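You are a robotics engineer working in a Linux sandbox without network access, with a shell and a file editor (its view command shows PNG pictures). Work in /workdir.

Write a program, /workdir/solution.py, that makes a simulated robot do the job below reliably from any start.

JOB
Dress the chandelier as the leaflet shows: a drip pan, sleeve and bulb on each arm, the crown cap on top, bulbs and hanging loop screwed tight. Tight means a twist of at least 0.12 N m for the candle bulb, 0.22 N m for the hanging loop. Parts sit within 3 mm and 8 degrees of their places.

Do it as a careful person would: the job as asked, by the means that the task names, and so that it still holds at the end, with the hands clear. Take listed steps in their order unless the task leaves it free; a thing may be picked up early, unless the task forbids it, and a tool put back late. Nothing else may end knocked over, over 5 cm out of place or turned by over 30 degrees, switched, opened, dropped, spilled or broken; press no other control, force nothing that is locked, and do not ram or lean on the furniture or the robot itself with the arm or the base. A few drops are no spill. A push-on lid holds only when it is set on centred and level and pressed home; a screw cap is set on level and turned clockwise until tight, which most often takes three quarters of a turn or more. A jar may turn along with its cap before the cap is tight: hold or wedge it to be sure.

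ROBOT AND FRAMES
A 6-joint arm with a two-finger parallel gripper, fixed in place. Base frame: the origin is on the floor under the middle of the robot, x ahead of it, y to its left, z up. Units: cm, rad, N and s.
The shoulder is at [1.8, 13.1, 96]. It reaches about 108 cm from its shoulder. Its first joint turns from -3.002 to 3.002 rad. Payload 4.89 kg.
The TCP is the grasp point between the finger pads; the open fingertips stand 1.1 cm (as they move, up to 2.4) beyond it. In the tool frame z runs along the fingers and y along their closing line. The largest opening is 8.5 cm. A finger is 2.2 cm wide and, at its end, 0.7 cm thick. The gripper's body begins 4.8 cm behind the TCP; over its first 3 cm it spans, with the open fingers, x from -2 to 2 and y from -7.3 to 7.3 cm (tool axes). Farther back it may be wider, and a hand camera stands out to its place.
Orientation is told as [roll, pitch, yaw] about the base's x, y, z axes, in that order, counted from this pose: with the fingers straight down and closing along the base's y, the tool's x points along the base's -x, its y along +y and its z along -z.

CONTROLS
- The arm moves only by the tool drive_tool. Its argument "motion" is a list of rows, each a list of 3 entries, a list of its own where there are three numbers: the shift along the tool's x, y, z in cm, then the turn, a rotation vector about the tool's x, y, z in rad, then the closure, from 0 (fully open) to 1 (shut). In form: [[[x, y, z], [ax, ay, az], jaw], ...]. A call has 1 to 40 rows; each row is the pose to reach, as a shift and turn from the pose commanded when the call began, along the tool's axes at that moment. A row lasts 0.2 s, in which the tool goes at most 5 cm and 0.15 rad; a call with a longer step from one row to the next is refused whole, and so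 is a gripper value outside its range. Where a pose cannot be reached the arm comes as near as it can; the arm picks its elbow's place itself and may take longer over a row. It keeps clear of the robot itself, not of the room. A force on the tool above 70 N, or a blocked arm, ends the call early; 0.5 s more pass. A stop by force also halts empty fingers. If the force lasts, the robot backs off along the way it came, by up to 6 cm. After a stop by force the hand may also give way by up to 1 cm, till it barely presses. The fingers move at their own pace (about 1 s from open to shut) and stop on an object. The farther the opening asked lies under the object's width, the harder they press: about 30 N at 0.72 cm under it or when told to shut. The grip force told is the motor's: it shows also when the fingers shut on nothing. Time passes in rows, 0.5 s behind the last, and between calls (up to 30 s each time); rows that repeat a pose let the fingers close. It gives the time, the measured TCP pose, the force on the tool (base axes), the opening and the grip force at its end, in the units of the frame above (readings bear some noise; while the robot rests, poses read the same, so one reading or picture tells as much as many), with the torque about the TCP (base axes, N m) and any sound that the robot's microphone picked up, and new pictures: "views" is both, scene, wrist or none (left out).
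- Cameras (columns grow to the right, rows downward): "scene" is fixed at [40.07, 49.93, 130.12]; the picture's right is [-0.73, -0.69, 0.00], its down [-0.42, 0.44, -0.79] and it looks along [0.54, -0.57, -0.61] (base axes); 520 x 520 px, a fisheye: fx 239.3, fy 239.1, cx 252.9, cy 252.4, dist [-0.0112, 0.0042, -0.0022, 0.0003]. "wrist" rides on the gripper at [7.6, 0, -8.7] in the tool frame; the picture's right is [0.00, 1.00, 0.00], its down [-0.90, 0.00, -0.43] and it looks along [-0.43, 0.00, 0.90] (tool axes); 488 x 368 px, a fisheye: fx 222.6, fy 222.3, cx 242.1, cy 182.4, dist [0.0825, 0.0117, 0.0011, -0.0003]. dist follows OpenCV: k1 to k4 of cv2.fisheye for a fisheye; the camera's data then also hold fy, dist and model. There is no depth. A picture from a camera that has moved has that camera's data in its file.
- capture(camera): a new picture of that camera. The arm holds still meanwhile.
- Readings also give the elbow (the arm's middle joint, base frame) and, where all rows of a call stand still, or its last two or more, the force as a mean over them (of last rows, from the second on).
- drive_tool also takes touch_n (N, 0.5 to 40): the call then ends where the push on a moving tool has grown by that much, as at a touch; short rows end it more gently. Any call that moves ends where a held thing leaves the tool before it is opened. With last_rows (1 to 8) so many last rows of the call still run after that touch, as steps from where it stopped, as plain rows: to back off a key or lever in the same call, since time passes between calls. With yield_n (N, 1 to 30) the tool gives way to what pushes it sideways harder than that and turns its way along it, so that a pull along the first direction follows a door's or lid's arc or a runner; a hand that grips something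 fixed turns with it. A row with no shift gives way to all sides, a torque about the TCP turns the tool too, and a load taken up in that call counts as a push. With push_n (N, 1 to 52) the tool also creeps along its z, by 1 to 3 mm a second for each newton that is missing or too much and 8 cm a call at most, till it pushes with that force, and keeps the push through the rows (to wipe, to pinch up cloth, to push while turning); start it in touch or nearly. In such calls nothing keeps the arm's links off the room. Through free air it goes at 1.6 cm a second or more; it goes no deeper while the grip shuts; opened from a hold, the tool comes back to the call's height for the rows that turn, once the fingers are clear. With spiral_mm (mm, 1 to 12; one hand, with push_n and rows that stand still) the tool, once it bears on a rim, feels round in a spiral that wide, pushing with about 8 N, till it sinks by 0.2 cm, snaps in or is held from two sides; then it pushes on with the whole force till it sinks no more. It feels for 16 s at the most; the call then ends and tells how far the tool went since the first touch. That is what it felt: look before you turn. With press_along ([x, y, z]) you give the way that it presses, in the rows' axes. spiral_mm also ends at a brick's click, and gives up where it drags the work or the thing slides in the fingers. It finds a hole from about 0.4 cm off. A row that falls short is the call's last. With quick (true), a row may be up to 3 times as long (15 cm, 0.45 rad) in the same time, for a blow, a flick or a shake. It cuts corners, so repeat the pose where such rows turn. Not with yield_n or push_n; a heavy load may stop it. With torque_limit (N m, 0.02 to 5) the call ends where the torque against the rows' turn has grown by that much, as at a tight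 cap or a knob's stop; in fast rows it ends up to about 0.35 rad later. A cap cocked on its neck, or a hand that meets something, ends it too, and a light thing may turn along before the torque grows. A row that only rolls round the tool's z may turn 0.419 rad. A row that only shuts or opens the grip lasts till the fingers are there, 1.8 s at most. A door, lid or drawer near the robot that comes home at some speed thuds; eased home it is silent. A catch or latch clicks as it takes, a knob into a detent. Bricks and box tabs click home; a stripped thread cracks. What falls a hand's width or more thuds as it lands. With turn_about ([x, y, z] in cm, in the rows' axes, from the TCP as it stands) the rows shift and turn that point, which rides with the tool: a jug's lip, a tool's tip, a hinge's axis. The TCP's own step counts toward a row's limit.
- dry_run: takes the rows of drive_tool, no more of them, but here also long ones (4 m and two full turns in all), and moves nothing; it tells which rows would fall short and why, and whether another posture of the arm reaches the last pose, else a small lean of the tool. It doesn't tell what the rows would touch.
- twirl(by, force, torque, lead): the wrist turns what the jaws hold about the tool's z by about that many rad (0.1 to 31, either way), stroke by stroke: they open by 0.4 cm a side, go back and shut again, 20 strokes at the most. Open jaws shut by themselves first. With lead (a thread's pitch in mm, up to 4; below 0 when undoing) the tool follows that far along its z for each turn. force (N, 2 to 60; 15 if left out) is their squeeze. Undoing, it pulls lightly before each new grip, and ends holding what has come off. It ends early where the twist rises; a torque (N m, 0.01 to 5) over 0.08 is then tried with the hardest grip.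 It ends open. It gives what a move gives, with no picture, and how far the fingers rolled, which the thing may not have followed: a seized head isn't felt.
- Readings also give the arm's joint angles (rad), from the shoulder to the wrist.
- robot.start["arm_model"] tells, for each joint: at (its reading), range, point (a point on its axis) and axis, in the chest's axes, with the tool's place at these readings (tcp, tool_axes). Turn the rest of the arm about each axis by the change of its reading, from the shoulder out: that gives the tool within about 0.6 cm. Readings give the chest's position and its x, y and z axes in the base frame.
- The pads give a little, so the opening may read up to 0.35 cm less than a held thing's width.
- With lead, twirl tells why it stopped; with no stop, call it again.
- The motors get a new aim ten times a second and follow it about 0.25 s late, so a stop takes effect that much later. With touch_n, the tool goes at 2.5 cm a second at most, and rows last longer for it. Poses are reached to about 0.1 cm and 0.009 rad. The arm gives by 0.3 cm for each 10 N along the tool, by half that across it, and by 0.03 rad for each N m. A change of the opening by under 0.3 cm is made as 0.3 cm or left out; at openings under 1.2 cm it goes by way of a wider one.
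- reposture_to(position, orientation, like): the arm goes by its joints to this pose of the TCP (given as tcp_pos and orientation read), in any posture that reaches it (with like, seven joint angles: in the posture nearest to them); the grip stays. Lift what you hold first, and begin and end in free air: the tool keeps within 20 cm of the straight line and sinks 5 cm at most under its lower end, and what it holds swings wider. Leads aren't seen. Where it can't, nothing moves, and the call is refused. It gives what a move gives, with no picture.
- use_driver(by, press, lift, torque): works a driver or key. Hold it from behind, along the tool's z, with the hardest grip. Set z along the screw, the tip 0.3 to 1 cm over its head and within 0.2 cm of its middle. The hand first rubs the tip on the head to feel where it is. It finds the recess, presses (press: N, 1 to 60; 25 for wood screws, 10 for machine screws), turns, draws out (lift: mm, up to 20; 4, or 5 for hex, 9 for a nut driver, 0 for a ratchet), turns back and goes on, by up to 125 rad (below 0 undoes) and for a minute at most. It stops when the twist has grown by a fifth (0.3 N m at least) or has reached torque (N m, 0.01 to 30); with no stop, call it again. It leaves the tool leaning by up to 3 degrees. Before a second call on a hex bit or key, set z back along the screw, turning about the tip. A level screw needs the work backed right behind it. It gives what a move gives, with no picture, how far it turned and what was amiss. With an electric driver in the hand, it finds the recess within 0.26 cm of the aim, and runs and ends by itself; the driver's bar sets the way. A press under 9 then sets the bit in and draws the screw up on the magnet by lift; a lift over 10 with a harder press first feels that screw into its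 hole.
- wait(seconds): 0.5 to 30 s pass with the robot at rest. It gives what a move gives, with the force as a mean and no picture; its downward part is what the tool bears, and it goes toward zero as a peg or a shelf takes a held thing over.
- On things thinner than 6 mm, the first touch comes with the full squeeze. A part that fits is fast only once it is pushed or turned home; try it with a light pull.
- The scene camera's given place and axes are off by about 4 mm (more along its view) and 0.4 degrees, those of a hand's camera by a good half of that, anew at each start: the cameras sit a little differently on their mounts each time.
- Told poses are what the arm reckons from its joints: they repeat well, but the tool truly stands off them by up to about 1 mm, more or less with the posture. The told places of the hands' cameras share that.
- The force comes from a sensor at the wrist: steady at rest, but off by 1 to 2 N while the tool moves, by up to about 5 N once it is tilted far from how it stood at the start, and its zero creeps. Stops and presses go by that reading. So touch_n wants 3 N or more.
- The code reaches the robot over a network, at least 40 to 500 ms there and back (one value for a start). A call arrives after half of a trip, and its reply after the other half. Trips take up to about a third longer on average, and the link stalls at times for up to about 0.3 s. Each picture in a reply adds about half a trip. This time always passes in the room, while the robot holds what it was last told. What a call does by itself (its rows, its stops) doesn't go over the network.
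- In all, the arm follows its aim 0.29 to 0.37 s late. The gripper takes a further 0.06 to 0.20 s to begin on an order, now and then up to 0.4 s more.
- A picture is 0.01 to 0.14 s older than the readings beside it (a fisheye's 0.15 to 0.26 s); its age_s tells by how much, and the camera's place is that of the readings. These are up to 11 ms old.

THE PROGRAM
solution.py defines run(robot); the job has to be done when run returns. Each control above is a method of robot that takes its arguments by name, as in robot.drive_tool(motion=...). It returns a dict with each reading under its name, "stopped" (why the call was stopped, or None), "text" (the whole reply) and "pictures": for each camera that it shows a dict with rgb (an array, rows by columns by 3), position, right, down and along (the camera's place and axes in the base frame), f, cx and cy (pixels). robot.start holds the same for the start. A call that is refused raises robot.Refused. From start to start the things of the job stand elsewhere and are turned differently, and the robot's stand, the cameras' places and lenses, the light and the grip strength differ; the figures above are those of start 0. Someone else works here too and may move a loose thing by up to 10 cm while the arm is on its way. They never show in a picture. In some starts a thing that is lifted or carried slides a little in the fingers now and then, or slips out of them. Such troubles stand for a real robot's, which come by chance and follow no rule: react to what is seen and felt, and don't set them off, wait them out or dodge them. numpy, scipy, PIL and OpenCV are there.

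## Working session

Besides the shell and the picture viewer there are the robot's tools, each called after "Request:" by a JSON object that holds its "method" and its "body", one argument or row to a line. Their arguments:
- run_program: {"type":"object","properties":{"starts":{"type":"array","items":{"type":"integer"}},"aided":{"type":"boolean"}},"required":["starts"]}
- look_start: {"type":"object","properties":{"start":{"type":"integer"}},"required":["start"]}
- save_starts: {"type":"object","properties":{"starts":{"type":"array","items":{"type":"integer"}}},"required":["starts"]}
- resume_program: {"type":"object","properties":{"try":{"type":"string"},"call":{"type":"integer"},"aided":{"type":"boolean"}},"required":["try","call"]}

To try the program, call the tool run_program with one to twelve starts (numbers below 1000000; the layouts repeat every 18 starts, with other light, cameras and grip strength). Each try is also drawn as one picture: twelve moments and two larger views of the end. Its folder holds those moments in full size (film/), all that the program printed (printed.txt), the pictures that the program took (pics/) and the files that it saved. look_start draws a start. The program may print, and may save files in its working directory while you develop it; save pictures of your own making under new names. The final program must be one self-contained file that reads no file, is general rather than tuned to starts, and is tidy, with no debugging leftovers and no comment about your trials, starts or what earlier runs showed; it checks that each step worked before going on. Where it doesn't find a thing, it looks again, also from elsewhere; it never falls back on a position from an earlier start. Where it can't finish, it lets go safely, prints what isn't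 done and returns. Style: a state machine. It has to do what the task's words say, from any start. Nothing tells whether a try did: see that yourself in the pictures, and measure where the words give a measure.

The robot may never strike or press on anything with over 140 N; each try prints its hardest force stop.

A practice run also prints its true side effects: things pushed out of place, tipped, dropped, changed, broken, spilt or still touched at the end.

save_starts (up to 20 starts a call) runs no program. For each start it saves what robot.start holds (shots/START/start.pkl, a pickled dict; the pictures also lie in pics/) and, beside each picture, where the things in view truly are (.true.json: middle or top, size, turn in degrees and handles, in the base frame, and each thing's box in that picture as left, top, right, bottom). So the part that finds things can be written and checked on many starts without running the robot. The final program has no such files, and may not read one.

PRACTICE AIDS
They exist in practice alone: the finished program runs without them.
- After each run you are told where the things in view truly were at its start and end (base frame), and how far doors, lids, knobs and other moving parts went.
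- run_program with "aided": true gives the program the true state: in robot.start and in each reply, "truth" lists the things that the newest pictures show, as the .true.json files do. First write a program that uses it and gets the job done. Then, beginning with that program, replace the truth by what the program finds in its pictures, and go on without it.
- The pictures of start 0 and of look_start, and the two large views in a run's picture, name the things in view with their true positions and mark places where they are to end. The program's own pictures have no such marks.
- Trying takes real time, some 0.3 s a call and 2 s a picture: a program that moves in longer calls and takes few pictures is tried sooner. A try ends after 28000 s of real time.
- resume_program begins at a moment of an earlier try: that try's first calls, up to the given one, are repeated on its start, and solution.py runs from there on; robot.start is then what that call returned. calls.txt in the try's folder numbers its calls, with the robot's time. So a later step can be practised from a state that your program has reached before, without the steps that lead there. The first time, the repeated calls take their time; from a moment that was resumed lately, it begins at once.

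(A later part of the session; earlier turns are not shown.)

View /tmp/a.png

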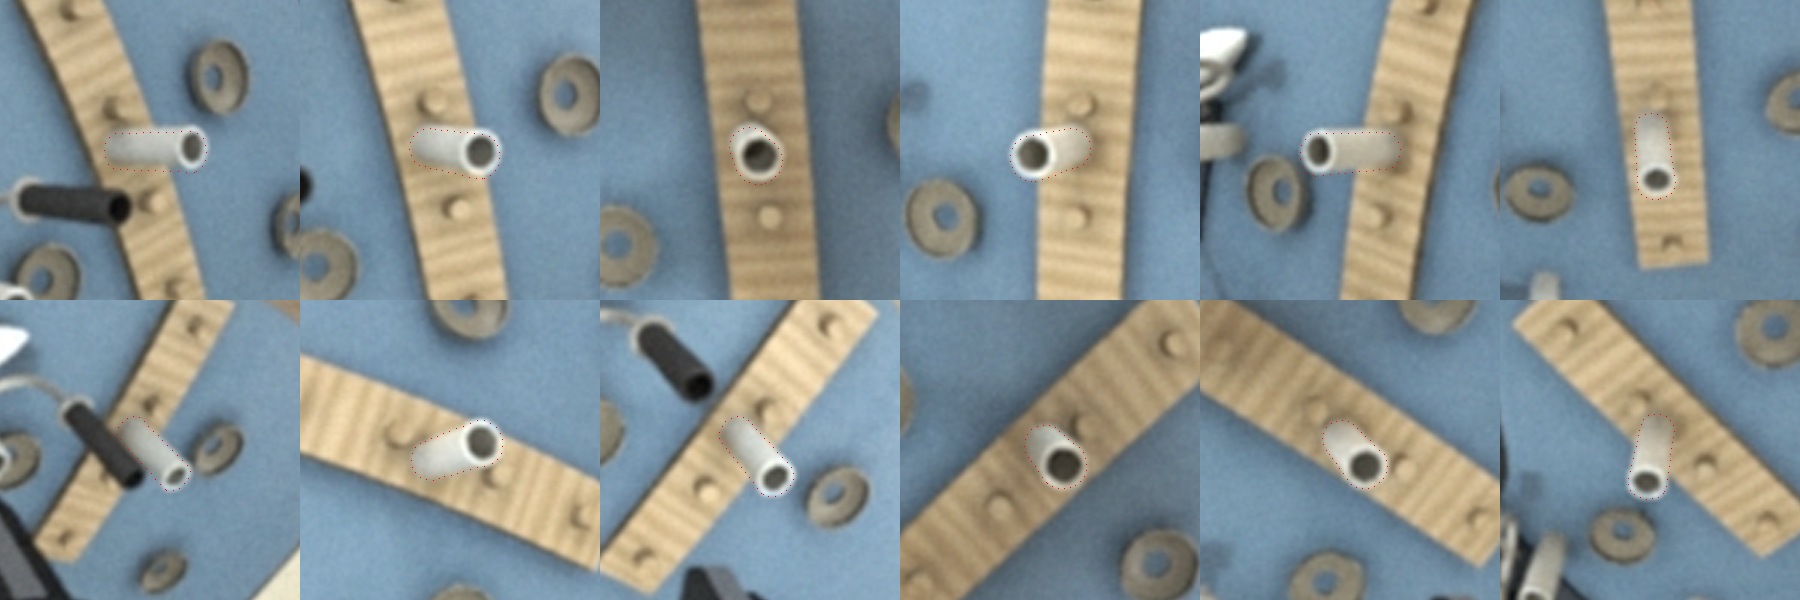

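```bash
cd /workdir; ls; ls dev; wc -l dev/src/*; sed -n 36,60p runs/049_start14/log.txt
```

```text
data
dev
pics
runs
shots
solution.py
start0
a1.py
base.py
build.sh
bundle.py
c1.py
cam.py
cross.pkl
drops.py
e1.py
e10.py
e11.py
e12.py
e13.py
e14.py
e15.py
e16.py
e17.py
e2.py
e3.py
e4.py
e5.py
e6.py
e7.py
e8.py
e9.py
e_survey.py
ed.py
f1.py
f2.py
f3.py
f4.py
f5.py
f6.py
f7.py
g1.py
g2.py
g3.py
g4.py
g5.py
g6.py
h1.py
h2.py
inhand.py
k1.py
k2.py
k3.py
k4.py
k5.py
kin.py
lib.py
lint.py
m.png
m2.png
mis.py
mock0.py
mont.py
n1.py
o1.txt
o2.txt
odd.py
p0.py
p1.py
p2.py
p3.py
p4.py
p5.py
p6.py
p7.py
par.sh
patch.py
patch2.py
patch3.py
patch4.py
patch5.py
patch6.py
patch7.py
pics.py
plist.py
probe.py
q1.py
q10.py
q11.py
q12.py
q2.py
q3.py
q4.py
q5.py
q6.py
q7.py
q8.py
q9.py
r1.py
r2.py
r3.py
r4.py
r5.py
r6.py
r7.py
r8.py
rec.py
s1.py
s1.txt
s2.py
s2.txt
sc.py
sc2.py
sheet.py
sheet_scene0.png
sheet_scene1.png
sheet_wrist0.png
sheet_wrist1.png
shots.py
slips.py
solution_033.py
solution_035.py
solution_037.py
solution_042.py
solution_047.py
src
src_021
src_025
src_027
src_028
src_029
src_031
src_033
src_035
src_037
src_042
src_043
src_047
st1.py
survey_prog.py
synth.py
t.py
t1.py
t2.py
t3.py
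t4.py
t5.py
t6.py
t7.py
tidy1.py
tm.py
truth.py
u1.py
u2.py
u3.py
u4.py
u5.py
u6.py
u7.py
u8.py
v1.py
w.sh
w1.py
w1.txt
w2.py
w2.txt
w3.py
w4.py
w4.txt
w5.py
x1.py
x1.txt
x2.txt
y1.txt
y2.txt
   183 dev/src/10_head.py
    40 dev/src/20_hand.py
   155 dev/src/30_shapes.py
   225 dev/src/40_view.py
   263 dev/src/50_world.py
   436 dev/src/55_plan.py
    85 dev/src/60_arm.py
   465 dev/src/70_job.py
  1852 total
   #62 n21 [ 54.23  -0.04 109.04] e [ 0.24 -0.03  0.04] [-2  2  8] F [ 0.1  0.2 -0.3] T [-0.01  0.01  0.02] w 8.51 0.0 
   #64 n39 [ 58.93 -30.94 110.  ] e [-0.11 -0.02 -0.04] [ 5  2 -2] F [ 0.6  0.6 -0.7] T [-0.1   0.09  0.02] w 8.51 0.0 
   #65 n21 [ 53.96 -48.08 108.95] e [-0.11  0.01 -0.05] [-1  2 -1] F [ 0.9  0.1 -0.3] T [0.   0.14 0.03] w 8.51 0.0 
   seat [0.02 0.21 0.01] [-0.72 -1.37  0.58] chandelier [ 86.49 -19.92  74.  ] loose 13 pics 29 awkward [('candle bulb', array([ 77.69, -15.6 ,  75.73])), ('candle bulb', array([ 76.45, -26.04,  75.73])), ('candle sleeve', array([ 92.33, -18.97,  78.43]))]
   cpu 54
== choose call 66 clock 231.3  fitted 0 
== approach call 66 clock 231.3 candle bulb fitted 0 
   pick aside=True cost 4.5 h 0.3 w 1.3 pitch 132 open 3.1 at [ 77.28 -15.11  75.73]
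   #67 n3 [ 53.97 -48.07 108.95] e [-0.1   0.02 -0.05] [-1  2 -1] F [0.7 0.5 0.2] T [-0.06  0.11  0.03] w 3.12 0.1 
   #68 n39 [ 70.02 -25.6   99.92] e [0.04 0.02 0.1 ] [-1  1 -5] F [0.5 2.3 0.1] T [-0.33  0.01 -0.02] w 3.12 0.1 
   #69 n29 [71.38 -5.06 97.03] e [ 0.06 -0.04  0.1 ] [ 5  0 -2] F [1.9 4.3 1.4] T [-0.34  0.19 -0.3 ] w 3.12 0.0 
   #70 n13 [71.35 -5.   83.01] e [0.03 0.02 0.08] [ 5  0 -2] F [2.2 4.  2.2] T [-0.2   0.25 -0.3 ] w 3.12 0.0 
   near pic30 candle bulb match 0.73 seen 1.00 at [ 77.3  -15.07  75.73] moved [-0.12 -0.06  0.  ] [-0. -0.  2.] T[77.7, -15.6, 75.7] 130.0 90 d=[ 0.4  -0.53 -0.03]
   WRONGWAY approach False 
   #72 n25 touch_ [72.68 -8.65 79.17] e [-0.75  1.53  1.99] [-6  0 -2] F [1.1 4.4 4.9] T [-0.35  0.27 -0.33] w 3.15 1.0 row 19: the force on the tool changed by as much a
   #73 n17 touch_ [71.42 -5.04 82.93] e [ 0.07 -0.04 -0.08] [ 1 -1  1] F [1.5 4.3 1.6] T [-0.3   0.16 -0.28] w 3.12 0.0 
!! MISHAP approach Mishap('the fingers touched something on the way to the candle bulb')
== recover call 73 clock 293.3 candle bulb fitted 0 
== survey call 73 clock 293.3 candle bulb fitted 0 
   #74 n7 [71.4  -5.05 89.96] e [-0.02 -0.01  0.03] [0 0 0] F [1.7 4.6 1. ] T [-0.39  0.14 -0.32] w 3.12 0.0 
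   #75 n39 [ 82.16  -1.89 102.08] e [ 0.05 -0.02  0.01] [-4  0 -4] F [ 0.6  0.8 -0.8] T [-0.17  0.06  0.  ] w 3.12 0.0 
   #76 n14 [ 80.97   0.06 109.01] e [-0.02  0.07  0.01] [-2  0 -3] F [ 0.3  0.3 -1.1] T [-0.05  0.03  0.02] w 3.12 0.1 
   #77 n3 [ 80.98   0.06 109.01] e [-0.01  0.07  0.01] [-2  0 -3] F [ 0.3 -0.4 -0.8] T [0.05 0.04 0.01] w 8.51 0.1 
   #79 n9 [ 78.79  18.13 108.98] e [ 0.03 -0.   -0.02] [-4  1  2] F [ 0.6 -1.  -0.2] T [0.14 0.08 0.  ] w 8.51 0.1 
   #81 n9 [ 72.18  35.18 109.03] e [-0.03 -0.02  0.03] [ 0 -1 -4] F [ 0.7 -0.3 -0.1] T [0.05 0.08 0.02] w 8.51 0.0 
```

```bash
cd /workdir; cat dev/src/10_head.py dev/src/20_hand.py
```

```text
"""Dresses a four-light chandelier: drip pans, sleeves, bulbs, crown cap, hanging loop, in the leaflet's order.

The wrist camera surveys the table and calibrates itself on the chandelier. Each part is then measured, picked,
measured again in the hand, put on and checked; bulbs and loop are turned until the wrist feels them tight.
Lengths are in cm, angles in rad, all in the base frame unless a name says otherwise.
"""
import copy
import itertools
import math
from collections import namedtuple
from dataclasses import dataclass, field

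import cv2
import numpy as np
from scipy.spatial import cKDTree
from scipy.spatial.transform import Rotation

UP = np.array([0., 0., 1.])
TABLE = 74.0


# ---------------------------------------------------------------- geometry

def unit(v):
    return v / np.linalg.norm(v, axis=-1, keepdims=True)


def heading(angle):
    return np.array([math.cos(angle), math.sin(angle), 0.])


def bearing(v):
    return math.atan2(v[1], v[0])


def turn(vector):
    return Rotation.from_rotvec(vector).as_matrix()


def turn_of(matrix):
    return Rotation.from_matrix(matrix).as_rotvec()


def axes(z, x):
    """The frame with this z axis whose x axis is nearest to x."""
    z = unit(np.asarray(z, float))
    x = unit(x - z * (x @ z))
    return np.column_stack([x, np.cross(z, x), z])


def shortest_turn(a, b):
    """The rotation that takes direction a to direction b."""
    normal = np.cross(a, b)
    sine = np.linalg.norm(normal)
    return turn(normal / max(sine, 1e-9) * math.atan2(sine, a @ b))


def hand_axes(azimuth, tilt=0., roll=0.):
    """Tool axes: the camera looks toward azimuth, the fingers swing that way by tilt, and the jaws slope by roll."""
    angles = np.stack(np.broadcast_arrays(roll, -tilt, azimuth), -1)
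    return Rotation.from_euler('xyz', angles).as_matrix() * (-1, 1, -1)


class Pose(namedtuple('Pose', 'p R')):
    """A place p and axes R (as columns), or a whole array of them."""

    @staticmethod
    def stack(poses):
        return Pose(np.array([a.p for a in poses]), np.array([a.R for a in poses]))

    def at(self, index):
        return Pose(self.p[index], self.R[index])

    def __mul__(self, other):
        return Pose(self.p + (self.R @ other.p[..., None])[..., 0], self.R @ other.R)

    def inverse(self):
        return Pose(-self.R.T @ self.p, self.R.T)

    def apply(self, points):
        return points @ self.R.T + self.p

    def moved(self, shift):
        p = self.p + shift
        return Pose(p, np.broadcast_to(self.R, p.shape + (3,)).copy())

    def turned(self, rotation, about):
        return Pose(about + rotation @ (self.p - about), rotation @ self.R)

    def blend(self, other, share):
        return Pose(self.p + share * (other.p - self.p), self.R @ turn(share * turn_of(self.R.T @ other.R)))

    def gap(self, other):
        """Distance and angle to another pose."""
        return np.linalg.norm(other.p - self.p), np.linalg.norm(turn_of(self.R.T @ other.R))


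def along(poses, step, angle):
    """The straight legs between poses, cut into pieces no longer than step and angle; without the first pose."""
    cut = []
    for a, b in zip(poses, poses[1:]):
        distance, swing = a.gap(b)
        n = max(1, math.ceil(distance / step), math.ceil(swing / angle))
        cut += [a.blend(b, i / n) for i in range(1, n)] + [b]
    return cut


def nearest(poses, pose):
    """The index of the one among poses that is most like pose."""
    return int(np.argmin([np.dot(a.gap(pose), (1, 10)) for a in poses]))


class Kinematics:
    """Closed-form model of the six-joint arm, sized from the robot's own description."""
    LIVE = [0, 1, 3, 4, 5, 6]
    # The number and radius of the spheres along upper arm, elbow, forearm and the three wrist housings.
    LINKS = [(6, 7.), (2, 7.), (13, 6.4), (5, 4.7), (6, 4.7), (6, 4.5)]
    RADII = np.concatenate([[radius] * count for count, radius in LINKS])
    NEAR_HAND = np.s_[17:23]        # those of them that the hand and its camera can fold back onto

    def __init__(self, start):
        model = start['arm_model']
        point, axis = np.array(model['point'])[self.LIVE], np.array(model['axis'])[self.LIVE]
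        self.low, self.high = np.array(model['range'])[self.LIVE].T
        self.origin = np.array(start['chest position']) + point[0]

        def across(v):
            return np.linalg.norm(v - axis[1] * (v @ axis[1]))
        wrist = point[4] + axis[4] * ((point[5] - point[4]) @ axis[4])
        self.upper, self.fore = across(point[2] - point[1]), across(point[3] - point[2])
        self.side = (wrist - point[0]) @ axis[1]
        self.link = across(wrist - point[3])
        self.hand = np.linalg.norm(np.array(model['tcp']) - wrist)

    def chain(self, q):
        """For joint angles (n, 6): the tool's poses, and the centres (n, m, 3) of the spheres that enclose the arm."""
        zero = np.zeros(len(q))
        out = np.stack([np.cos(q[:, 0]), np.sin(q[:, 0]), zero], 1)
        side = np.stack([-out[:, 1], out[:, 0], zero], 1)

        def lean(a):
            return out * np.sin(a)[:, None] + UP * np.cos(a)[:, None]
        pitch = q[:, 1] + q[:, 2] - q[:, 3]
        elbow = self.origin + self.upper * lean(q[:, 1])
        end = elbow + self.fore * lean(q[:, 1] + q[:, 2])
        link = lean(pitch + np.pi / 2)
        knee = end + self.side * side
        wrist = knee + self.link * link
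        z = lean(pitch + np.pi) * np.sin(q[:, 4:5]) + side * np.cos(q[:, 4:5])
        x = -link * np.cos(q[:, 5:]) - np.cross(z, link) * np.sin(q[:, 5:])
        links = [((self.origin + elbow) / 2 + 13.8 * side, elbow + 13.8 * side), (elbow + 10 * side, elbow + 4 * side),
                 (elbow + .6 * side, end + .6 * side + 1.4 * unit(end - elbow)), (end, knee),
                 (knee - 3.5 * link, wrist), (wrist - 3.5 * z, wrist + 12 * z)]
        centres = np.hstack([np.linspace(a, b, count, axis=1) for (a, b), (count, _) in zip(links, self.LINKS)])
        return Pose(wrist + self.hand * z, np.stack([x, np.cross(z, x), z], 2)), centres

    def solve(self, poses):
        """Joint angles (n, 6) for poses, and how far (rad) each stays from limits and singular postures."""
        p, R = poses.p.reshape(-1, 3), poses.R.reshape(-1, 3, 3)
        x, z = R[:, :, 0], R[:, :, 2]
        w = p - self.hand * z - self.origin
        flat = np.maximum(np.hypot(w[:, 0], w[:, 1]), self.side + 1e-6)
        q1 = np.arctan2(w[:, 1], w[:, 0]) - np.arcsin(self.side / flat)
        out = np.stack([np.cos(q1), np.sin(q1), 0 * q1], 1)
        q5 = np.arccos(np.clip(z[:, 1] * out[:, 0] - z[:, 0] * out[:, 1], -1, 1))
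        pitch = np.arctan2(-(z * out).sum(1), -z[:, 2])
        link = out * np.cos(pitch)[:, None] - UP * np.sin(pitch)[:, None]
        q6 = np.arctan2(-(x * np.cross(z, link)).sum(1), -(x * link).sum(1))
        w = w - self.link * link
        r, h = (w * out).sum(1), w[:, 2]
        bend = (r * r + h * h - self.upper ** 2 - self.fore ** 2) / (2 * self.upper * self.fore)
        q3 = np.arccos(np.clip(bend, -1, 1))
        q2 = np.arctan2(r, h) - np.arctan2(self.fore * np.sin(q3), self.upper + self.fore * np.cos(q3))
        q = np.stack([q1, q2, q3, q2 + q3 - pitch, q5, q6], 1)
        slack = np.minimum(q - self.low, self.high - q).min(1) - .04
        return q, np.minimum.reduce([slack, q3 - .15, 2.55 - q3, q5 - .35, np.pi - .35 - q5])

    def outward(self, point):
        """The azimuth in which the arm points when the hand is over this point."""
        w = point[:2] - self.origin[:2]
        return bearing(w) - math.asin(min(1., self.side / np.linalg.norm(w)))


# ---------------------------------------------------------------- the hand

OPEN = 8.5
PAD = 1.1           # half the width of a finger pad


def fingertip(opening):
    """How far the fingertips stand beyond the TCP; the linkage pushes them out as it closes."""
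    return math.sqrt(5.71 ** 2 - (opening / 2 - .54) ** 2) - 3.19


def hand_boxes(opening):
    """Boxes (n, 2, 3: low and high corner) that enclose the gripper and its camera, in the tool frame."""
    h, tip = opening / 2, fingertip(opening)
    wide = 6.4 + .12 * opening
    finger = [[(-PAD, h, tip - 1.6), (PAD, h + .8, tip)],
              [(-1.3, h, tip - 4.2), (1.3, h + 1.45, tip - 1.6)],
              [(-2, h, -4.8), (2, h + 3.2, tip - 4)],
              [(-1.45, h, -4.8), (1.45, (h + 3.2 + wide) / 2, -3.1)]]
    mirrored = [[(a[0], -b[1], a[2]), (b[0], -a[1], b[2])] for a, b in finger]
    body = [[(-2, -h - 2.8, -9.9), (2, h + 2.8, -4.8)],
            [(-1.45, -wide, -9.9), (1.45, wide, -4.8)],
            [(-5.9, -2.2, -12.8), (3.3, 2.2, -6.4)],
            [(3.3, -1., -13.2), (7., 1., -10.5)],
            [(6.3, -1.6, -12.2), (10.2, 1.6, -8.2)]]
    return np.array(finger + mirrored + body)


def hand_gap(poses, opening, spheres):
    """How far the hand stays from some spheres in each of a row of poses, up to a few cm."""
    gap, boxes, middles = np.full(len(poses.p), 3.), hand_boxes(opening), poses.p - 4 * poses.R[:, :, 2]
    spheres = spheres[((spheres[:, :3] > middles.min(0) - 17) & (spheres[:, :3] < middles.max(0) + 17)).all(1)]
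    local = np.float32(spheres[:, :3]) @ np.float32(poses.R) - np.float32(poses.p[:, None] @ poses.R)
    x, y, z = local[..., 0], local[..., 1], local[..., 2]
    pose, sphere = np.nonzero((abs(x - 2) < 11) & (abs(y) < 10.5) & (abs(z + 5.5) < 11))
    x, y, z = (abs(v[pose, sphere] - np.float32((low + high) / 2)[:, None]) - np.float32((high - low) / 2)[:, None]
               for v, (low, high) in zip((x, y, z), boxes.T))
    outside = np.sqrt(np.maximum(x, 0) ** 2 + np.maximum(y, 0) ** 2 + np.maximum(z, 0) ** 2)
    np.minimum.at(gap, pose, (outside + np.minimum(np.maximum(np.maximum(x, y), z), 0)).min(0) - spheres[sphere, 3])
    return gap
```

```bash
cd /workdir; cat dev/src/30_shapes.py dev/src/40_view.py
```

```text
# ---------------------------------------------------------------- the things

def lathe(*profile, at=(0, 0)):
    """Points on the surface of revolution with these (radius, height) corners."""
    a = np.linspace(0, 2 * np.pi, 40, endpoint=False)
    return np.vstack([np.column_stack([at[0] + r * np.cos(a), at[1] + r * np.sin(a), 0 * a + z]) for r, z in profile])


def corners(low, high):
    return np.array(list(itertools.product(*zip(low, high))), float)


def hoop(radius, z, size, n):
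    """Spheres (rows of x, y, z, radius) round a level circle."""
    return np.array([[*(radius * heading(2 * np.pi * i / n))[:2], z, size] for i in range(n)])


def beads(*path):
    """Overlapping spheres along a path of (x, y, z, radius)."""
    path = np.array(path, float)
    return np.vstack([np.linspace(a, b, 2 + int(np.linalg.norm((b - a)[:3]) / min(a[3], b[3])), endpoint=False)
                      for a, b in zip(path, path[1:])] + [path[-1:]])


def slab(length, width, top, size):
    """Spheres that fill a plate up to its top."""
    x, y = (np.linspace(size * .8 - s / 2, s / 2 - size * .8, round(s / size / 1.3)) for s in (length, width))
    return np.array([[a, b, top - size * .85, size] for a in x for b in y])


def placed(pose, spheres):
    return np.column_stack([pose.apply(spheres[:, :3]), spheres[:, 3]])


def fourfold(spheres):
    return np.vstack([placed(Pose(np.zeros(3), turn(UP * i * np.pi / 2)), spheres) for i in range(4)])


# A shape has convex pieces, each with its colour, for its outline; spheres for clearance; and its ways of resting.
# A part's own z is its axis, and its origin is the end that goes on first.
@dataclass(eq=False)
class Shape:
    name: str
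    pieces: list
    spheres: np.ndarray
    rests: list = field(default_factory=list)


UPRIGHT = Pose(np.zeros(3), np.eye(3))


def upside_down(height):
    return Pose(UP * height, turn([np.pi, 0, 0]))


def lying(middle, height, droop=0.):
    """Resting along x, with the axis at this height at its middle."""
    R = turn([0, np.pi / 2 + droop, 0]) @ turn(UP * np.pi / 2)
    return Pose(UP * height - R @ (UP * middle), R)


GLASS = [(.9, 2.2), (1.42, 3.3), (1.68, 4.3), (1.74, 5.15), (1.66, 6.1), (1.42, 7.2), (.92, 8.5), (.28, 9.6), (.1, 9.7)]
RING = placed(Pose(UP * 3.9, turn([np.pi / 2, 0, 0])), hoop(1.695, 0, .385, 32))
BALL = np.array([heading(i * 2.4) * math.sqrt(1 - z * z) + UP * z for i, z in enumerate(np.linspace(-1, 1, 60))])

PAN = Shape('drip pan', [('bronze', lathe((1.9, 0), (2.81, .75), (2.81, 1.6)))],
            np.vstack([hoop(2.4, 1.2, .45, 24), hoop(1.6, .55, .5, 14)]), [UPRIGHT, upside_down(1.6)])
SLEEVE = Shape('candle sleeve', [('pale', lathe((1.26, 0), (1.26, 7.12)))],
               np.vstack([beads((0, 0, 1.2, 1.28), (0, 0, 5.9, 1.28)), hoop(.9, 6.8, .38, 10), hoop(.9, .3, .38, 10)]),
               [UPRIGHT, lying(3.55, 1.2)])
BULB = Shape('candle bulb', [('white', lathe(*GLASS)), ('white', lathe((.85, 1.5), (.9, 2.3))),
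                             ('pale', lathe((.25, 0), (.53, .4), (.53, 1.6)))],
             beads((0, 0, .5, .58), (0, 0, 1.3, .6), (0, 0, 2.2, 1.05), (0, 0, 3.5, 1.45), (0, 0, 5.15, 1.75),
                   (0, 0, 7, 1.42), (0, 0, 8.4, .92), (0, 0, 9.3, .42)), [lying(4.85, 1.73)])
CAP = Shape('crown cap', [('bronze', lathe((2.38, 0), (2.38, .91), (.9, 1.5)))],
            np.vstack([hoop(1.98, .48, .47, 20), hoop(1.1, .9, .55, 10)]), [UPRIGHT, upside_down(1.5)])
LOOP = Shape('hanging loop', [('pale', lathe((1.4, 0), (1.4, .9), (1.15, 1.55), (.7, 2.2))),
                              ('pale', (RING[:, None, :3] + .385 * BALL).reshape(-1, 3))],
             np.vstack([RING, hoop(.97, .45, .47, 10), [[0, 0, 1.15, 1.2]]]), [lying(3., 1., .227), UPRIGHT])
ORDER = [PAN] * 4 + [SLEEVE] * 4 + [BULB] * 4 + [CAP, LOOP]

SOCKET_RADIUS, SOCKET_TOP, STUD_TOP = 14., 15.88, 25.92
SOCKET = Shape('socket', [('dark', lathe((.9, 8.78), (.9, SOCKET_TOP)))],
               np.vstack([beads((0, 0, 9.4, .95), (0, 0, SOCKET_TOP - .9, .95)), hoop(.6, SOCKET_TOP - .3, .35, 8)]))
STUD = Shape('stud', [('brass', lathe((.47, 23.3), (.47, STUD_TOP)))],
             beads((0, 0, 23.5, .5), (0, 0, STUD_TOP - .4, .5)))
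SOCKETS = Shape('sockets', [('dark', SOCKET.pieces[0][1] + SOCKET_RADIUS * heading(i * np.pi / 2)) for i in range(4)],
                fourfold(SOCKET.spheres + (SOCKET_RADIUS, 0, 0, 0)))
DIAGONAL = Pose(np.zeros(3), turn(UP * np.pi / 4))
ARM = [(2.4, 6), (3.4, 7), (4.65, 7.3), (5.7, 6.55), (8.2, 4), (9.5, 3), (11, 2.6), (12.5, 3.05), (13.4, 4.2),
       (14, 6.3), (14, 8)]
WIRE = [(7.4, 4.9), (6.5, 7.85), (5.9, 11.1), (5.4, 18.1), (4.9, 20.4), (3.75, 21.7), (2.3, 22.1)]
BRANCH = np.vstack([beads(*((r, 0, z, .48) for r, z in ARM)), beads(*((r, 0, z, .45) for r, z in WIRE)),
                    hoop(.8, 8.4, .45, 8) + (SOCKET_RADIUS, 0, 0, 0), [[6.9, 0, .75, .58]]])
STEM = np.vstack([beads((0, 0, 1, 1.7), (0, 0, 6, 2.1)), hoop(2, 7.4, .7, 14), beads((0, 0, 8, .9), (0, 0, 21, .9)),
                  hoop(1.3, 22.5, .85, 10), hoop(1.3, 21.6, .85, 10)])
FOOT = Shape('foot', [('dark', DIAGONAL.apply(corners((-6, -6, 0), (6, 6, .6))))],
             placed(DIAGONAL, slab(12, 12, .85, .6)))
CHANDELIER = Shape('chandelier', SOCKETS.pieces + STUD.pieces + FOOT.pieces,
                   np.vstack([SOCKETS.spheres, STUD.spheres, fourfold(BRANCH), STEM, FOOT.spheres]))

BLOCK = Shape('bulb block', [('wood', corners((-14, -3, 0), (14, 3, 2.6)))],
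              np.vstack([slab(28, 6, 2.6, .65), slab(28, 6, 1.4, .65)]))
BOARD = Shape('peg board', [('wood', corners((-14, -3, 0), (14, 3, 1.2)))],
              np.vstack([slab(28, 6, 1.2, .65)] + [[[x, 0, 2.1, .75]] for x in (-11, -3.65, 3.65, 11)]))
LEANING = Pose(np.array([0, 9.1, 12.7]), turn([.947, 0, 0]))
LEAFLET = Shape('leaflet', [('white', LEANING.apply(corners((-20.9, -15.6, -.1), (20.9, 15.6, 0)))),
                            ('white', corners((-20.9, 0, 0), (20.9, 18.2, .1)))],
                np.vstack([placed(LEANING, slab(42.4, 31.8, .4, 1.4)), beads((-20, 2, 0, 1.3), (-20, 17.5, 0, 1.3)),
                           beads((20, 2, 0, 1.3), (20, 17.5, 0, 1.3))]))


def station(height, tilt=0.):
    return Pose(UP * height, turn([tilt, 0, 0]))


# A grip closes across the z axis of a frame in the part, centred on its origin unless aside says otherwise. Its pitch,
# in degrees, is the angle between the fingers and this axis, positive with the camera low: best, least and greatest.
# Skew is how many degrees the pads may be off parallel to it.
# A part goes onto the chandelier only in a firm grip; the others serve to move it out of a corner.
Grip = namedtuple('Grip', 'frame width best least most firm skew aside', defaults=(False, 0., 0.))
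EYE = station(3.9, -1.798)
GRIPS = {PAN: [Grip(station(1.3), 5.55, 0, 0, 48, True), Grip(station(.4, np.pi), 5.55, 45, 0, 50)],
         SLEEVE: [Grip(station(6.), 2.5, 10, 0, 150, True, 7), Grip(station(4.4), 2.5, 45, 30, 150, True, 7)],
         BULB: [Grip(station(5.15), 3.45, 45, 0, 150, True), Grip(station(7.2), 3.3, 90, 25, 150),
                Grip(station(3.2), 3.3, 90, 25, 150), Grip(station(.3), 1.3, 90, 60, 155)],
         CAP: [Grip(station(.7), 4.7, 0, 0, 30, True), Grip(station(.9), 4.7, 30, 30, 55),
               Grip(station(.3, np.pi), 4.7, 48, 0, 55)],
         LOOP: [Grip(station(.7), 2.6, 68, 60, 155, True), Grip(station(.3), 2.8, 110, 60, 160, skew=15),
                Grip(EYE, 4.15, 0, 0, 30), Grip(EYE, 1.45, 0, 0, 30, aside=1.4), Grip(EYE, 1.45, 0, 0, 30, aside=-1.4)]}
# A loop that stands on its nut is taken from above, with its ring between the fingers; on the stud also from the side.
STRADDLES = [Grip(station(.7), 2.6, 15, 0, 45, True), GRIPS[LOOP][0]]
# A sleeve is taken by its very end, straight or slanting, to lengthen the hand.
HOOKS = [Grip(station(6.9), 2.5, pitch, abs(pitch) - 15, abs(pitch) + 15) for pitch in (0, 40, -40, 70, -70)]

# An upturned part topples right way up when it is set on edge, tilted by no more than this.
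TOPPLES = {PAN: 1.32, CAP: 1.05}

# How a part is mounted: what shows of its post; and the heights of its origin above the table where it meets the
# post, below which it is surely on, where it comes to rest, and where it ends.
Mount = namedtuple('Mount', 'post entry caught rest home')
SLEEVED = Shape('sleeved socket', [('pale', lathe((1.26, 9.4), (1.26, 16.27)))], SOCKET.spheres)
CAPPED = Shape('capped stud', STUD.pieces + [('bronze', CAP.pieces[0][1] + UP * 23.27)], STUD.spheres)
MOUNTS = {PAN: Mount(SOCKET, SOCKET_TOP, 13., 8.8, 8.8),
          SLEEVE: Mount(SOCKET, SOCKET_TOP, 12.5, 9.15, 9.15),
          BULB: Mount(SLEEVED, 16.3, 15.95, 15.55, 14.85),
          CAP: Mount(STUD, STUD_TOP, 23.9, 23.27, 23.27),
          LOOP: Mount(CAPPED, STUD_TOP, 25.78, 25.6, 24.7)}

# How a part is screwed: the height on it that the fingertips reach down to, its width there, the openings that hold
# and clear it, the hand's tilts in degrees, the thread's lead per turn, and the twist in N m that it is given.
Thread = namedtuple('Thread', 'height width holding clearing tilts lead twist')
NOTCHES = 144       # steps of the hand in one turn
THREADS = {BULB: Thread(3.9, 3.45, 2.8, 5., (0, 8, 16, 24, 32, 40), .25, .19),
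           LOOP: Thread(2.75, .77, 0., 5.5, (0,), .15, .38)}
# ---------------------------------------------------------------- seeing

# Colours as (brightness, its spread, blueness, its spread), in log ratios to the table's blue.
COLOURS = {'table': (-.1, .4, 0., .085), 'dark': (-.95, .27, -.28, .12), 'bronze': (-.1, .28, -.53, .055),
           'pale': (.12, .25, -.39, .055), 'white': (.62, .17, -.32, .09), 'wood': (.15, .3, -.76, .08),
           'brass': (0., .4, -1.25, .25)}
# How a colour's outline shows, going outward: as weights of lighter, darker, bluer and less blue.
CONTRAST = {'dark': (1, 0, 0, 0), 'white': (0, .6, 1, 0), 'brass': (0, 0, .7, 0), 'wood': (0, 0, 1.2, 0),
            'pale': (.3, .35, 1.6, 1.2), 'bronze': (.3, .3, 1.6, .6)}
ANY_CONTRAST = (1.6, 1.6, 1.6, 1.6)         # for a part in the air, which may be in shade or before anything
ON_TABLE = (1., 1., .005, 1e-4, 1e-4, 1.)   # how a thing that rests on the table may be off, as for fit
SPANS = (4, 3, 2, 1.5, 1, 1)                # how many pixels away edges are sought, step by step

# Match is the share of the visible outline that lies on an edge; seen counts the views by the share that they show.
Fit = namedtuple('Fit', 'pose match seen')


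class Edges(namedtuple('Edges', 'points normals offset good seen')):
    """Outline points, their normals in pixels per cm, their edges' offsets and strengths, and the share in sight."""

    def slope(self, centre, frame):
        """How many pixels each point moves outward for shifts along, and turns about, the axes of frame."""
        return np.hstack([self.normals @ frame, np.cross(self.points - centre, self.normals) @ frame])


class View:
    """One picture with its camera. Pixels that the hand covers are never used."""

    def __init__(self, picture, blue=None, tool=None, opening=OPEN):
        position, right = np.array(picture['position'], float), np.array(picture['right'], float)
        self.told = Pose(position, axes(picture['along'], right))
        self.camera, self.tool = self.told, tool
        self.focal, self.centre = np.array([picture['f'], picture['fy']]), np.array([picture['cx'], picture['cy']])
        self.lens = np.append(np.array(picture['dist'])[::-1], 1.)
        rgb = picture['rgb'].astype(np.float32) + 4
        smooth = cv2.GaussianBlur(rgb, (0, 0), .9)
        self.blue = self.table_colour(smooth, blue)
        self.rgb = cv2.GaussianBlur(rgb, (0, 0), .6) / self.blue
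        ratio = np.log(smooth / self.blue)
        self.light, self.tint = ratio.mean(2), ratio[..., 2] - ratio[..., 0]
        self.free = np.zeros(self.light.shape, np.uint8)
        cv2.circle(self.free, tuple(int(c) for c in self.centre), int(self.focal[0] * 1.13), 1, -1)
        self.free[:2] = self.free[-2:] = self.free[:, :2] = self.free[:, -2:] = 0
        if tool is not None:
            for low, high in hand_boxes(opening)[:-2]:
                edges = np.linspace(corners(low, high), corners(low, high)[:, None], 6).reshape(-1, 3)
                cv2.fillConvexPoly(self.free, cv2.convexHull(self.pixels(tool.apply(edges)).astype(np.int32)), 0)
            self.free = cv2.erode(self.free, np.ones((5, 5), np.uint8))

    @staticmethod
    def table_colour(rgb, known):
        red, green, blue = np.moveaxis(rgb[::2, ::2], 2, 0)
        tint = np.log(blue / red)
        bluish = (green > 45) & (green > 1.06 * red) & (tint > .11)
        if known is not None:
            bluish &= abs(tint - math.log(known[2] / known[0])) < .08
        if known is not None and bluish.mean() < .1 or not bluish.any():
            return known if known is not None else np.float32([100, 118, 132])
        return np.median(rgb[::2, ::2][bluish], 0)

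    def share(self, colour):
        """How likely each pixel is to show this colour; 'other' stands for all but the table's."""
        odds = {name: np.exp(-((self.light - a) / b) ** 2 / 2 - ((self.tint - c) / d) ** 2 / 2)
                for name, (a, b, c, d) in COLOURS.items()}
        total = sum(odds.values()) + .002
        odds.update(other=total - odds['table'], pale=odds['pale'] + .7 * odds['white'])
        return odds[colour] / total

    def pixels(self, points):
        local = (points - self.camera.p) @ self.camera.R
        off = np.hypot(local[..., 0], local[..., 1]) + 1e-9
        angle = np.minimum(np.arctan2(off, local[..., 2]), 1.7)
        scale = angle * np.polyval(self.lens, angle * angle) / off
        return local[..., :2] * scale[..., None] * self.focal + self.centre

    @staticmethod
    def sample(image, pixels):
        return cv2.remap(image, pixels.astype(np.float32), None, cv2.INTER_LINEAR)

    def clear_of(self, spheres):
        """The mask of usable pixels that show none of these spheres."""
        mask = self.free.copy()
        sizes = 1.1 * spheres[:, 3] * self.focal[0] / np.linalg.norm(spheres[:, :3] - self.camera.p, axis=1) + 1
        for column, row, size in np.rint(np.column_stack([self.pixels(spheres[:, :3]), sizes])).astype(int).tolist():
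            cv2.circle(mask, (column, row), size, 0, -1)
        return mask

    def outline(self, shape, pose):
        """Points on a shape's outline, about two pixels apart, with their outward normals and their pieces' numbers."""
        eye, found = self.camera.p, []
        for piece in (pose.apply(cloud) for _, cloud in shape.pieces):
            local = (piece - eye) @ axes(piece.mean(0) - eye, np.array([1., .1, .01]))
            start = piece[cv2.convexHull((local[:, :2] / local[:, 2:]).astype(np.float32), returnPoints=False)[:, 0]]
            run = np.roll(start, -1, 0) - start
            normal = np.cross(unit(start + run - eye), unit(start - eye))
            reach = np.append(0, np.cumsum(np.linalg.norm(normal, axis=1)))
            spacing = max(2 / self.focal[0], reach[-1] / 160)
            place = np.interp(np.arange(0, reach[-1], spacing), reach, np.arange(len(reach)))
            side = place.astype(int)
            found.append((start[side] + run[side] * (place - side)[:, None], unit(normal)[side], unit(normal)))
        points, normals = (np.vstack([f[i] for f in found]) for i in (0, 1))
        owner = np.repeat(np.arange(len(found)), [len(f[0]) for f in found])
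        keep = np.ones(len(points), bool)
        for i, (_, _, sides) in enumerate(found):
            keep &= (owner == i) | ((unit(points - eye) @ sides.T).max(1) > 1.5 / self.focal[0])
        return points[keep], normals[keep], owner[keep]

    def edges(self, shape, pose, mask, span, contrast=None):
        """The nearest good edge across a shape's outline, at each point of it that the mask leaves in sight."""
        points, normals, owner = self.outline(shape, pose)
        seen = self.sample(mask, self.pixels(points)[None])[0] > 0
        points, normals, owner = points[seen], normals[seen], owner[seen]
        if not seen.any():
            return Edges(points, normals, np.zeros(0), np.zeros(0), 0.)
        pixel = np.linalg.norm(points - self.camera.p, axis=1, keepdims=True) / self.focal[0]
        steps = np.arange(-math.ceil(2 * span) - 2., math.ceil(2 * span) + 3.)
        profile = self.sample(self.rgb, self.pixels(points[:, None] + steps[:, None] * (normals * pixel)[:, None]))
        rise = (profile[:, 2:] - profile[:, :-2]) / (profile.mean((1, 2), keepdims=True) + .2)
        light, tint = rise.mean(2), rise[..., 2] - rise[..., 0]
        expected = np.array([contrast or CONTRAST[colour] for colour, _ in shape.pieces])[owner]
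        strength = (np.maximum([light, -light, tint, -tint], 0) * expected.T[:, :, None]).sum(0)
        before, here, after = strength[:, :-2], strength[:, 1:-1], strength[:, 2:]
        offset = steps[2:-2] + np.clip((after - before) / (2 * np.maximum(2 * here - before - after, 1e-6)), -.5, .5)
        good = np.where((here >= before) & (here >= after), np.clip(here / .2 - .15, 0, 1), 0)
        best = np.arange(len(points)), (good * np.exp(-(offset / span) ** 2 / 2)).argmax(1)
        return Edges(points, normals / pixel, offset[best], good[best], seen.mean())


def settle(found, slopes, span, spread, change):
    """One robust least-squares step of some parameters toward the edges found, and how well the edges then match."""
    slope, prior = np.vstack(slopes), np.diag(np.array(spread, float) ** -2)
    offset, good = np.concatenate([e.offset for e in found]), np.concatenate([e.good for e in found])
    step = np.zeros(len(change))
    for _ in range(3):
        weighted = slope.T * (good / (1 + ((offset - slope @ step) * 1.6 / span) ** 2) ** 2 / span ** 2)
        step = np.linalg.solve(weighted @ slope + prior, weighted @ offset - prior @ change)
    return change + step, (good * np.exp(-(offset - slope @ step) ** 2 / 2)).sum() / (len(good) + 4)


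def fit(shape, pose, views, masks=None, spread=ON_TABLE, frame=np.eye(3), spans=SPANS, contrast=None):
    """Moves a shape until its outline lies on the edges in the views.

    Spread is how far the pose may be off, as three shifts and three turns along the axes of frame."""
    middle, first, change = shape.spheres[:, :3].mean(0), pose, np.zeros(6)
    masks = masks or [view.free for view in views]
    for span in spans:
        found = [view.edges(shape, pose, mask, span, contrast) for view, mask in zip(views, masks)]
        change, match = settle(found, [e.slope(pose.apply(middle), frame) for e in found], span, spread, change)
        pose = first.turned(turn(frame @ change[3:]), first.apply(middle)).moved(frame @ change[:3])
    return Fit(pose, match, sum(e.seen for e in found))


def calibrate(pose, views):
    """Fits the chandelier and the camera's true seat on the hand together. Gives the fit and that seat."""
    first, change = pose, np.zeros(12)
    spread = (1, 1, 1e-4, 1e-6, 1e-6, .1) + (.1, .1, .2, .0015, .0015, .0015)
    for span in (4, 3, 3, 2, 2, 1.5, 1, 1, 1):
        found = [view.edges(CHANDELIER, pose, view.free, span) for view in views]
        slopes = [np.hstack([e.slope(pose.p, np.eye(3)), -e.slope(*view.camera)]) for e, view in zip(found, views)]
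        change, match = settle(found, slopes, span, spread, change)
        pose, seat = Pose(first.p + change[:3], turn(change[3:6]) @ first.R), Pose(change[6:9], turn(change[9:]))
        for view in views:
            view.camera = view.told * seat
    return Fit(pose, match, sum(e.seen for e in found)), seat


def fit_in_hand(shape, pose, view, margin):
    """Fits a held part. It counts as slid or swung between the pads if it then matches better by this margin."""
    # Only its colour tells the outer edge of a bronze rim from the inner one.
    tool, contrast = view.tool, None if shape in (PAN, CAP) else ANY_CONTRAST

    def loosely(start, spans):
        return fit(shape, start, [view], None, (.25, .1, .25, .02, .06, .02), tool.R, spans, contrast)

    def merit(found):
        return (found.match - .35) * found.seen - np.dot(found.pose.gap(pose), (.03, .1))
    snug = fit(shape, pose, [view], None, (.12, .1, .15, .02, .025, .02), tool.R, (8, 6) + SPANS, contrast)
    starts = [pose.turned(turn(tool.R[:, 1] * swing), tool.p).moved(tool.R @ (x, 0, z))
              for x, z, swing in itertools.product((-.9, -.45, 0, .45, .9), (-.7, 0, .7, 1.4), (-.3, -.15, 0, .15, .3))]
    rough = sorted((loosely(start, (8, 5, 3, 2)) for start in starts), key=merit)[-8:]
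    slid = max((loosely(found.pose, (2, 1.5, 1, 1)) for found in rough), key=merit)
    return slid if merit(slid) > merit(snug) + margin else snug._replace(pose=pose.blend(snug.pose, .6))


def level_grid(low, high, cell):
    """Points (rows, columns, 3) at height zero between two corners."""
    return np.stack(np.meshgrid(*(np.arange(a, b, cell) for a, b in zip(low[:2], high[:2])), [0.]), -1)[:, :, 0]


class Plan:
    """What the views show at a given height, laid out on a level grid and averaged."""

    def __init__(self, views, masks, low, high, cell):
        self.views, self.masks, self.cell = views, masks, cell
        self.grid = level_grid(low, high, cell)

    def layer(self, z, colour):
        """The mean share of a colour in each cell at height z; nearer views count more, and unseen cells get little."""
        points, share, total = self.grid + UP * z, .015, .1
        for view, mask in zip(self.views, self.masks):
            pixels = view.pixels(points)
            weight = View.sample(mask, pixels) * np.minimum(45 ** 2 / ((points - view.camera.p) ** 2).sum(2), 2)
            share, total = share + View.sample(view.share(colour), pixels) * weight, total + weight
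        return np.float32(share / total)

    def search(self, shape, rest, z, yaws, floor, count, inside=None, colour=None):
        """The best places for a resting shape, as poses, judged by its footprint at height z above the table."""
        spheres = placed(rest, shape.spheres)
        spheres = spheres[abs(spheres[:, 2] - z) < spheres[:, 3] + 1]
        n = int((np.linalg.norm(spheres[:, :2], axis=1) + spheres[:, 3]).max() / self.cell + 1.2 / self.cell)
        cells = np.stack(np.meshgrid(*[np.arange(-n, n + 1) * self.cell] * 2), -1)
        gap = (np.linalg.norm(cells[:, :, None] - spheres[:, :2], axis=3) - spheres[:, 3]).min(2).astype(np.float32)
        share = self.layer(TABLE + z, colour or shape.pieces[0][0])
        scores = []
        for yaw in yaws:
            rotation = cv2.getRotationMatrix2D((n, n), -math.degrees(yaw), 1)
            turned = cv2.warpAffine(gap, rotation, gap.shape, borderValue=9)
            body, border = (k.astype(np.float32) / k.sum() for k in (turned < -.05, abs(turned - .7) < .35))
            scores.append(cv2.filter2D(share, -1, body - .8 * border))
        score, which = np.max(scores, 0), np.argmax(scores, 0)
        peaks = (score > floor) & (score >= cv2.dilate(score, np.ones((int(2.4 / self.cell) | 1,) * 2, np.uint8)))
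        if inside is not None:
            peaks[peaks] = inside(self.grid[peaks])
        spots, which = self.grid[peaks] + UP * TABLE, which[peaks]
        return [Pose(spots[i], turn(UP * yaws[which[i]])) * rest for i in np.argsort(-score[peaks])[:count]]
```

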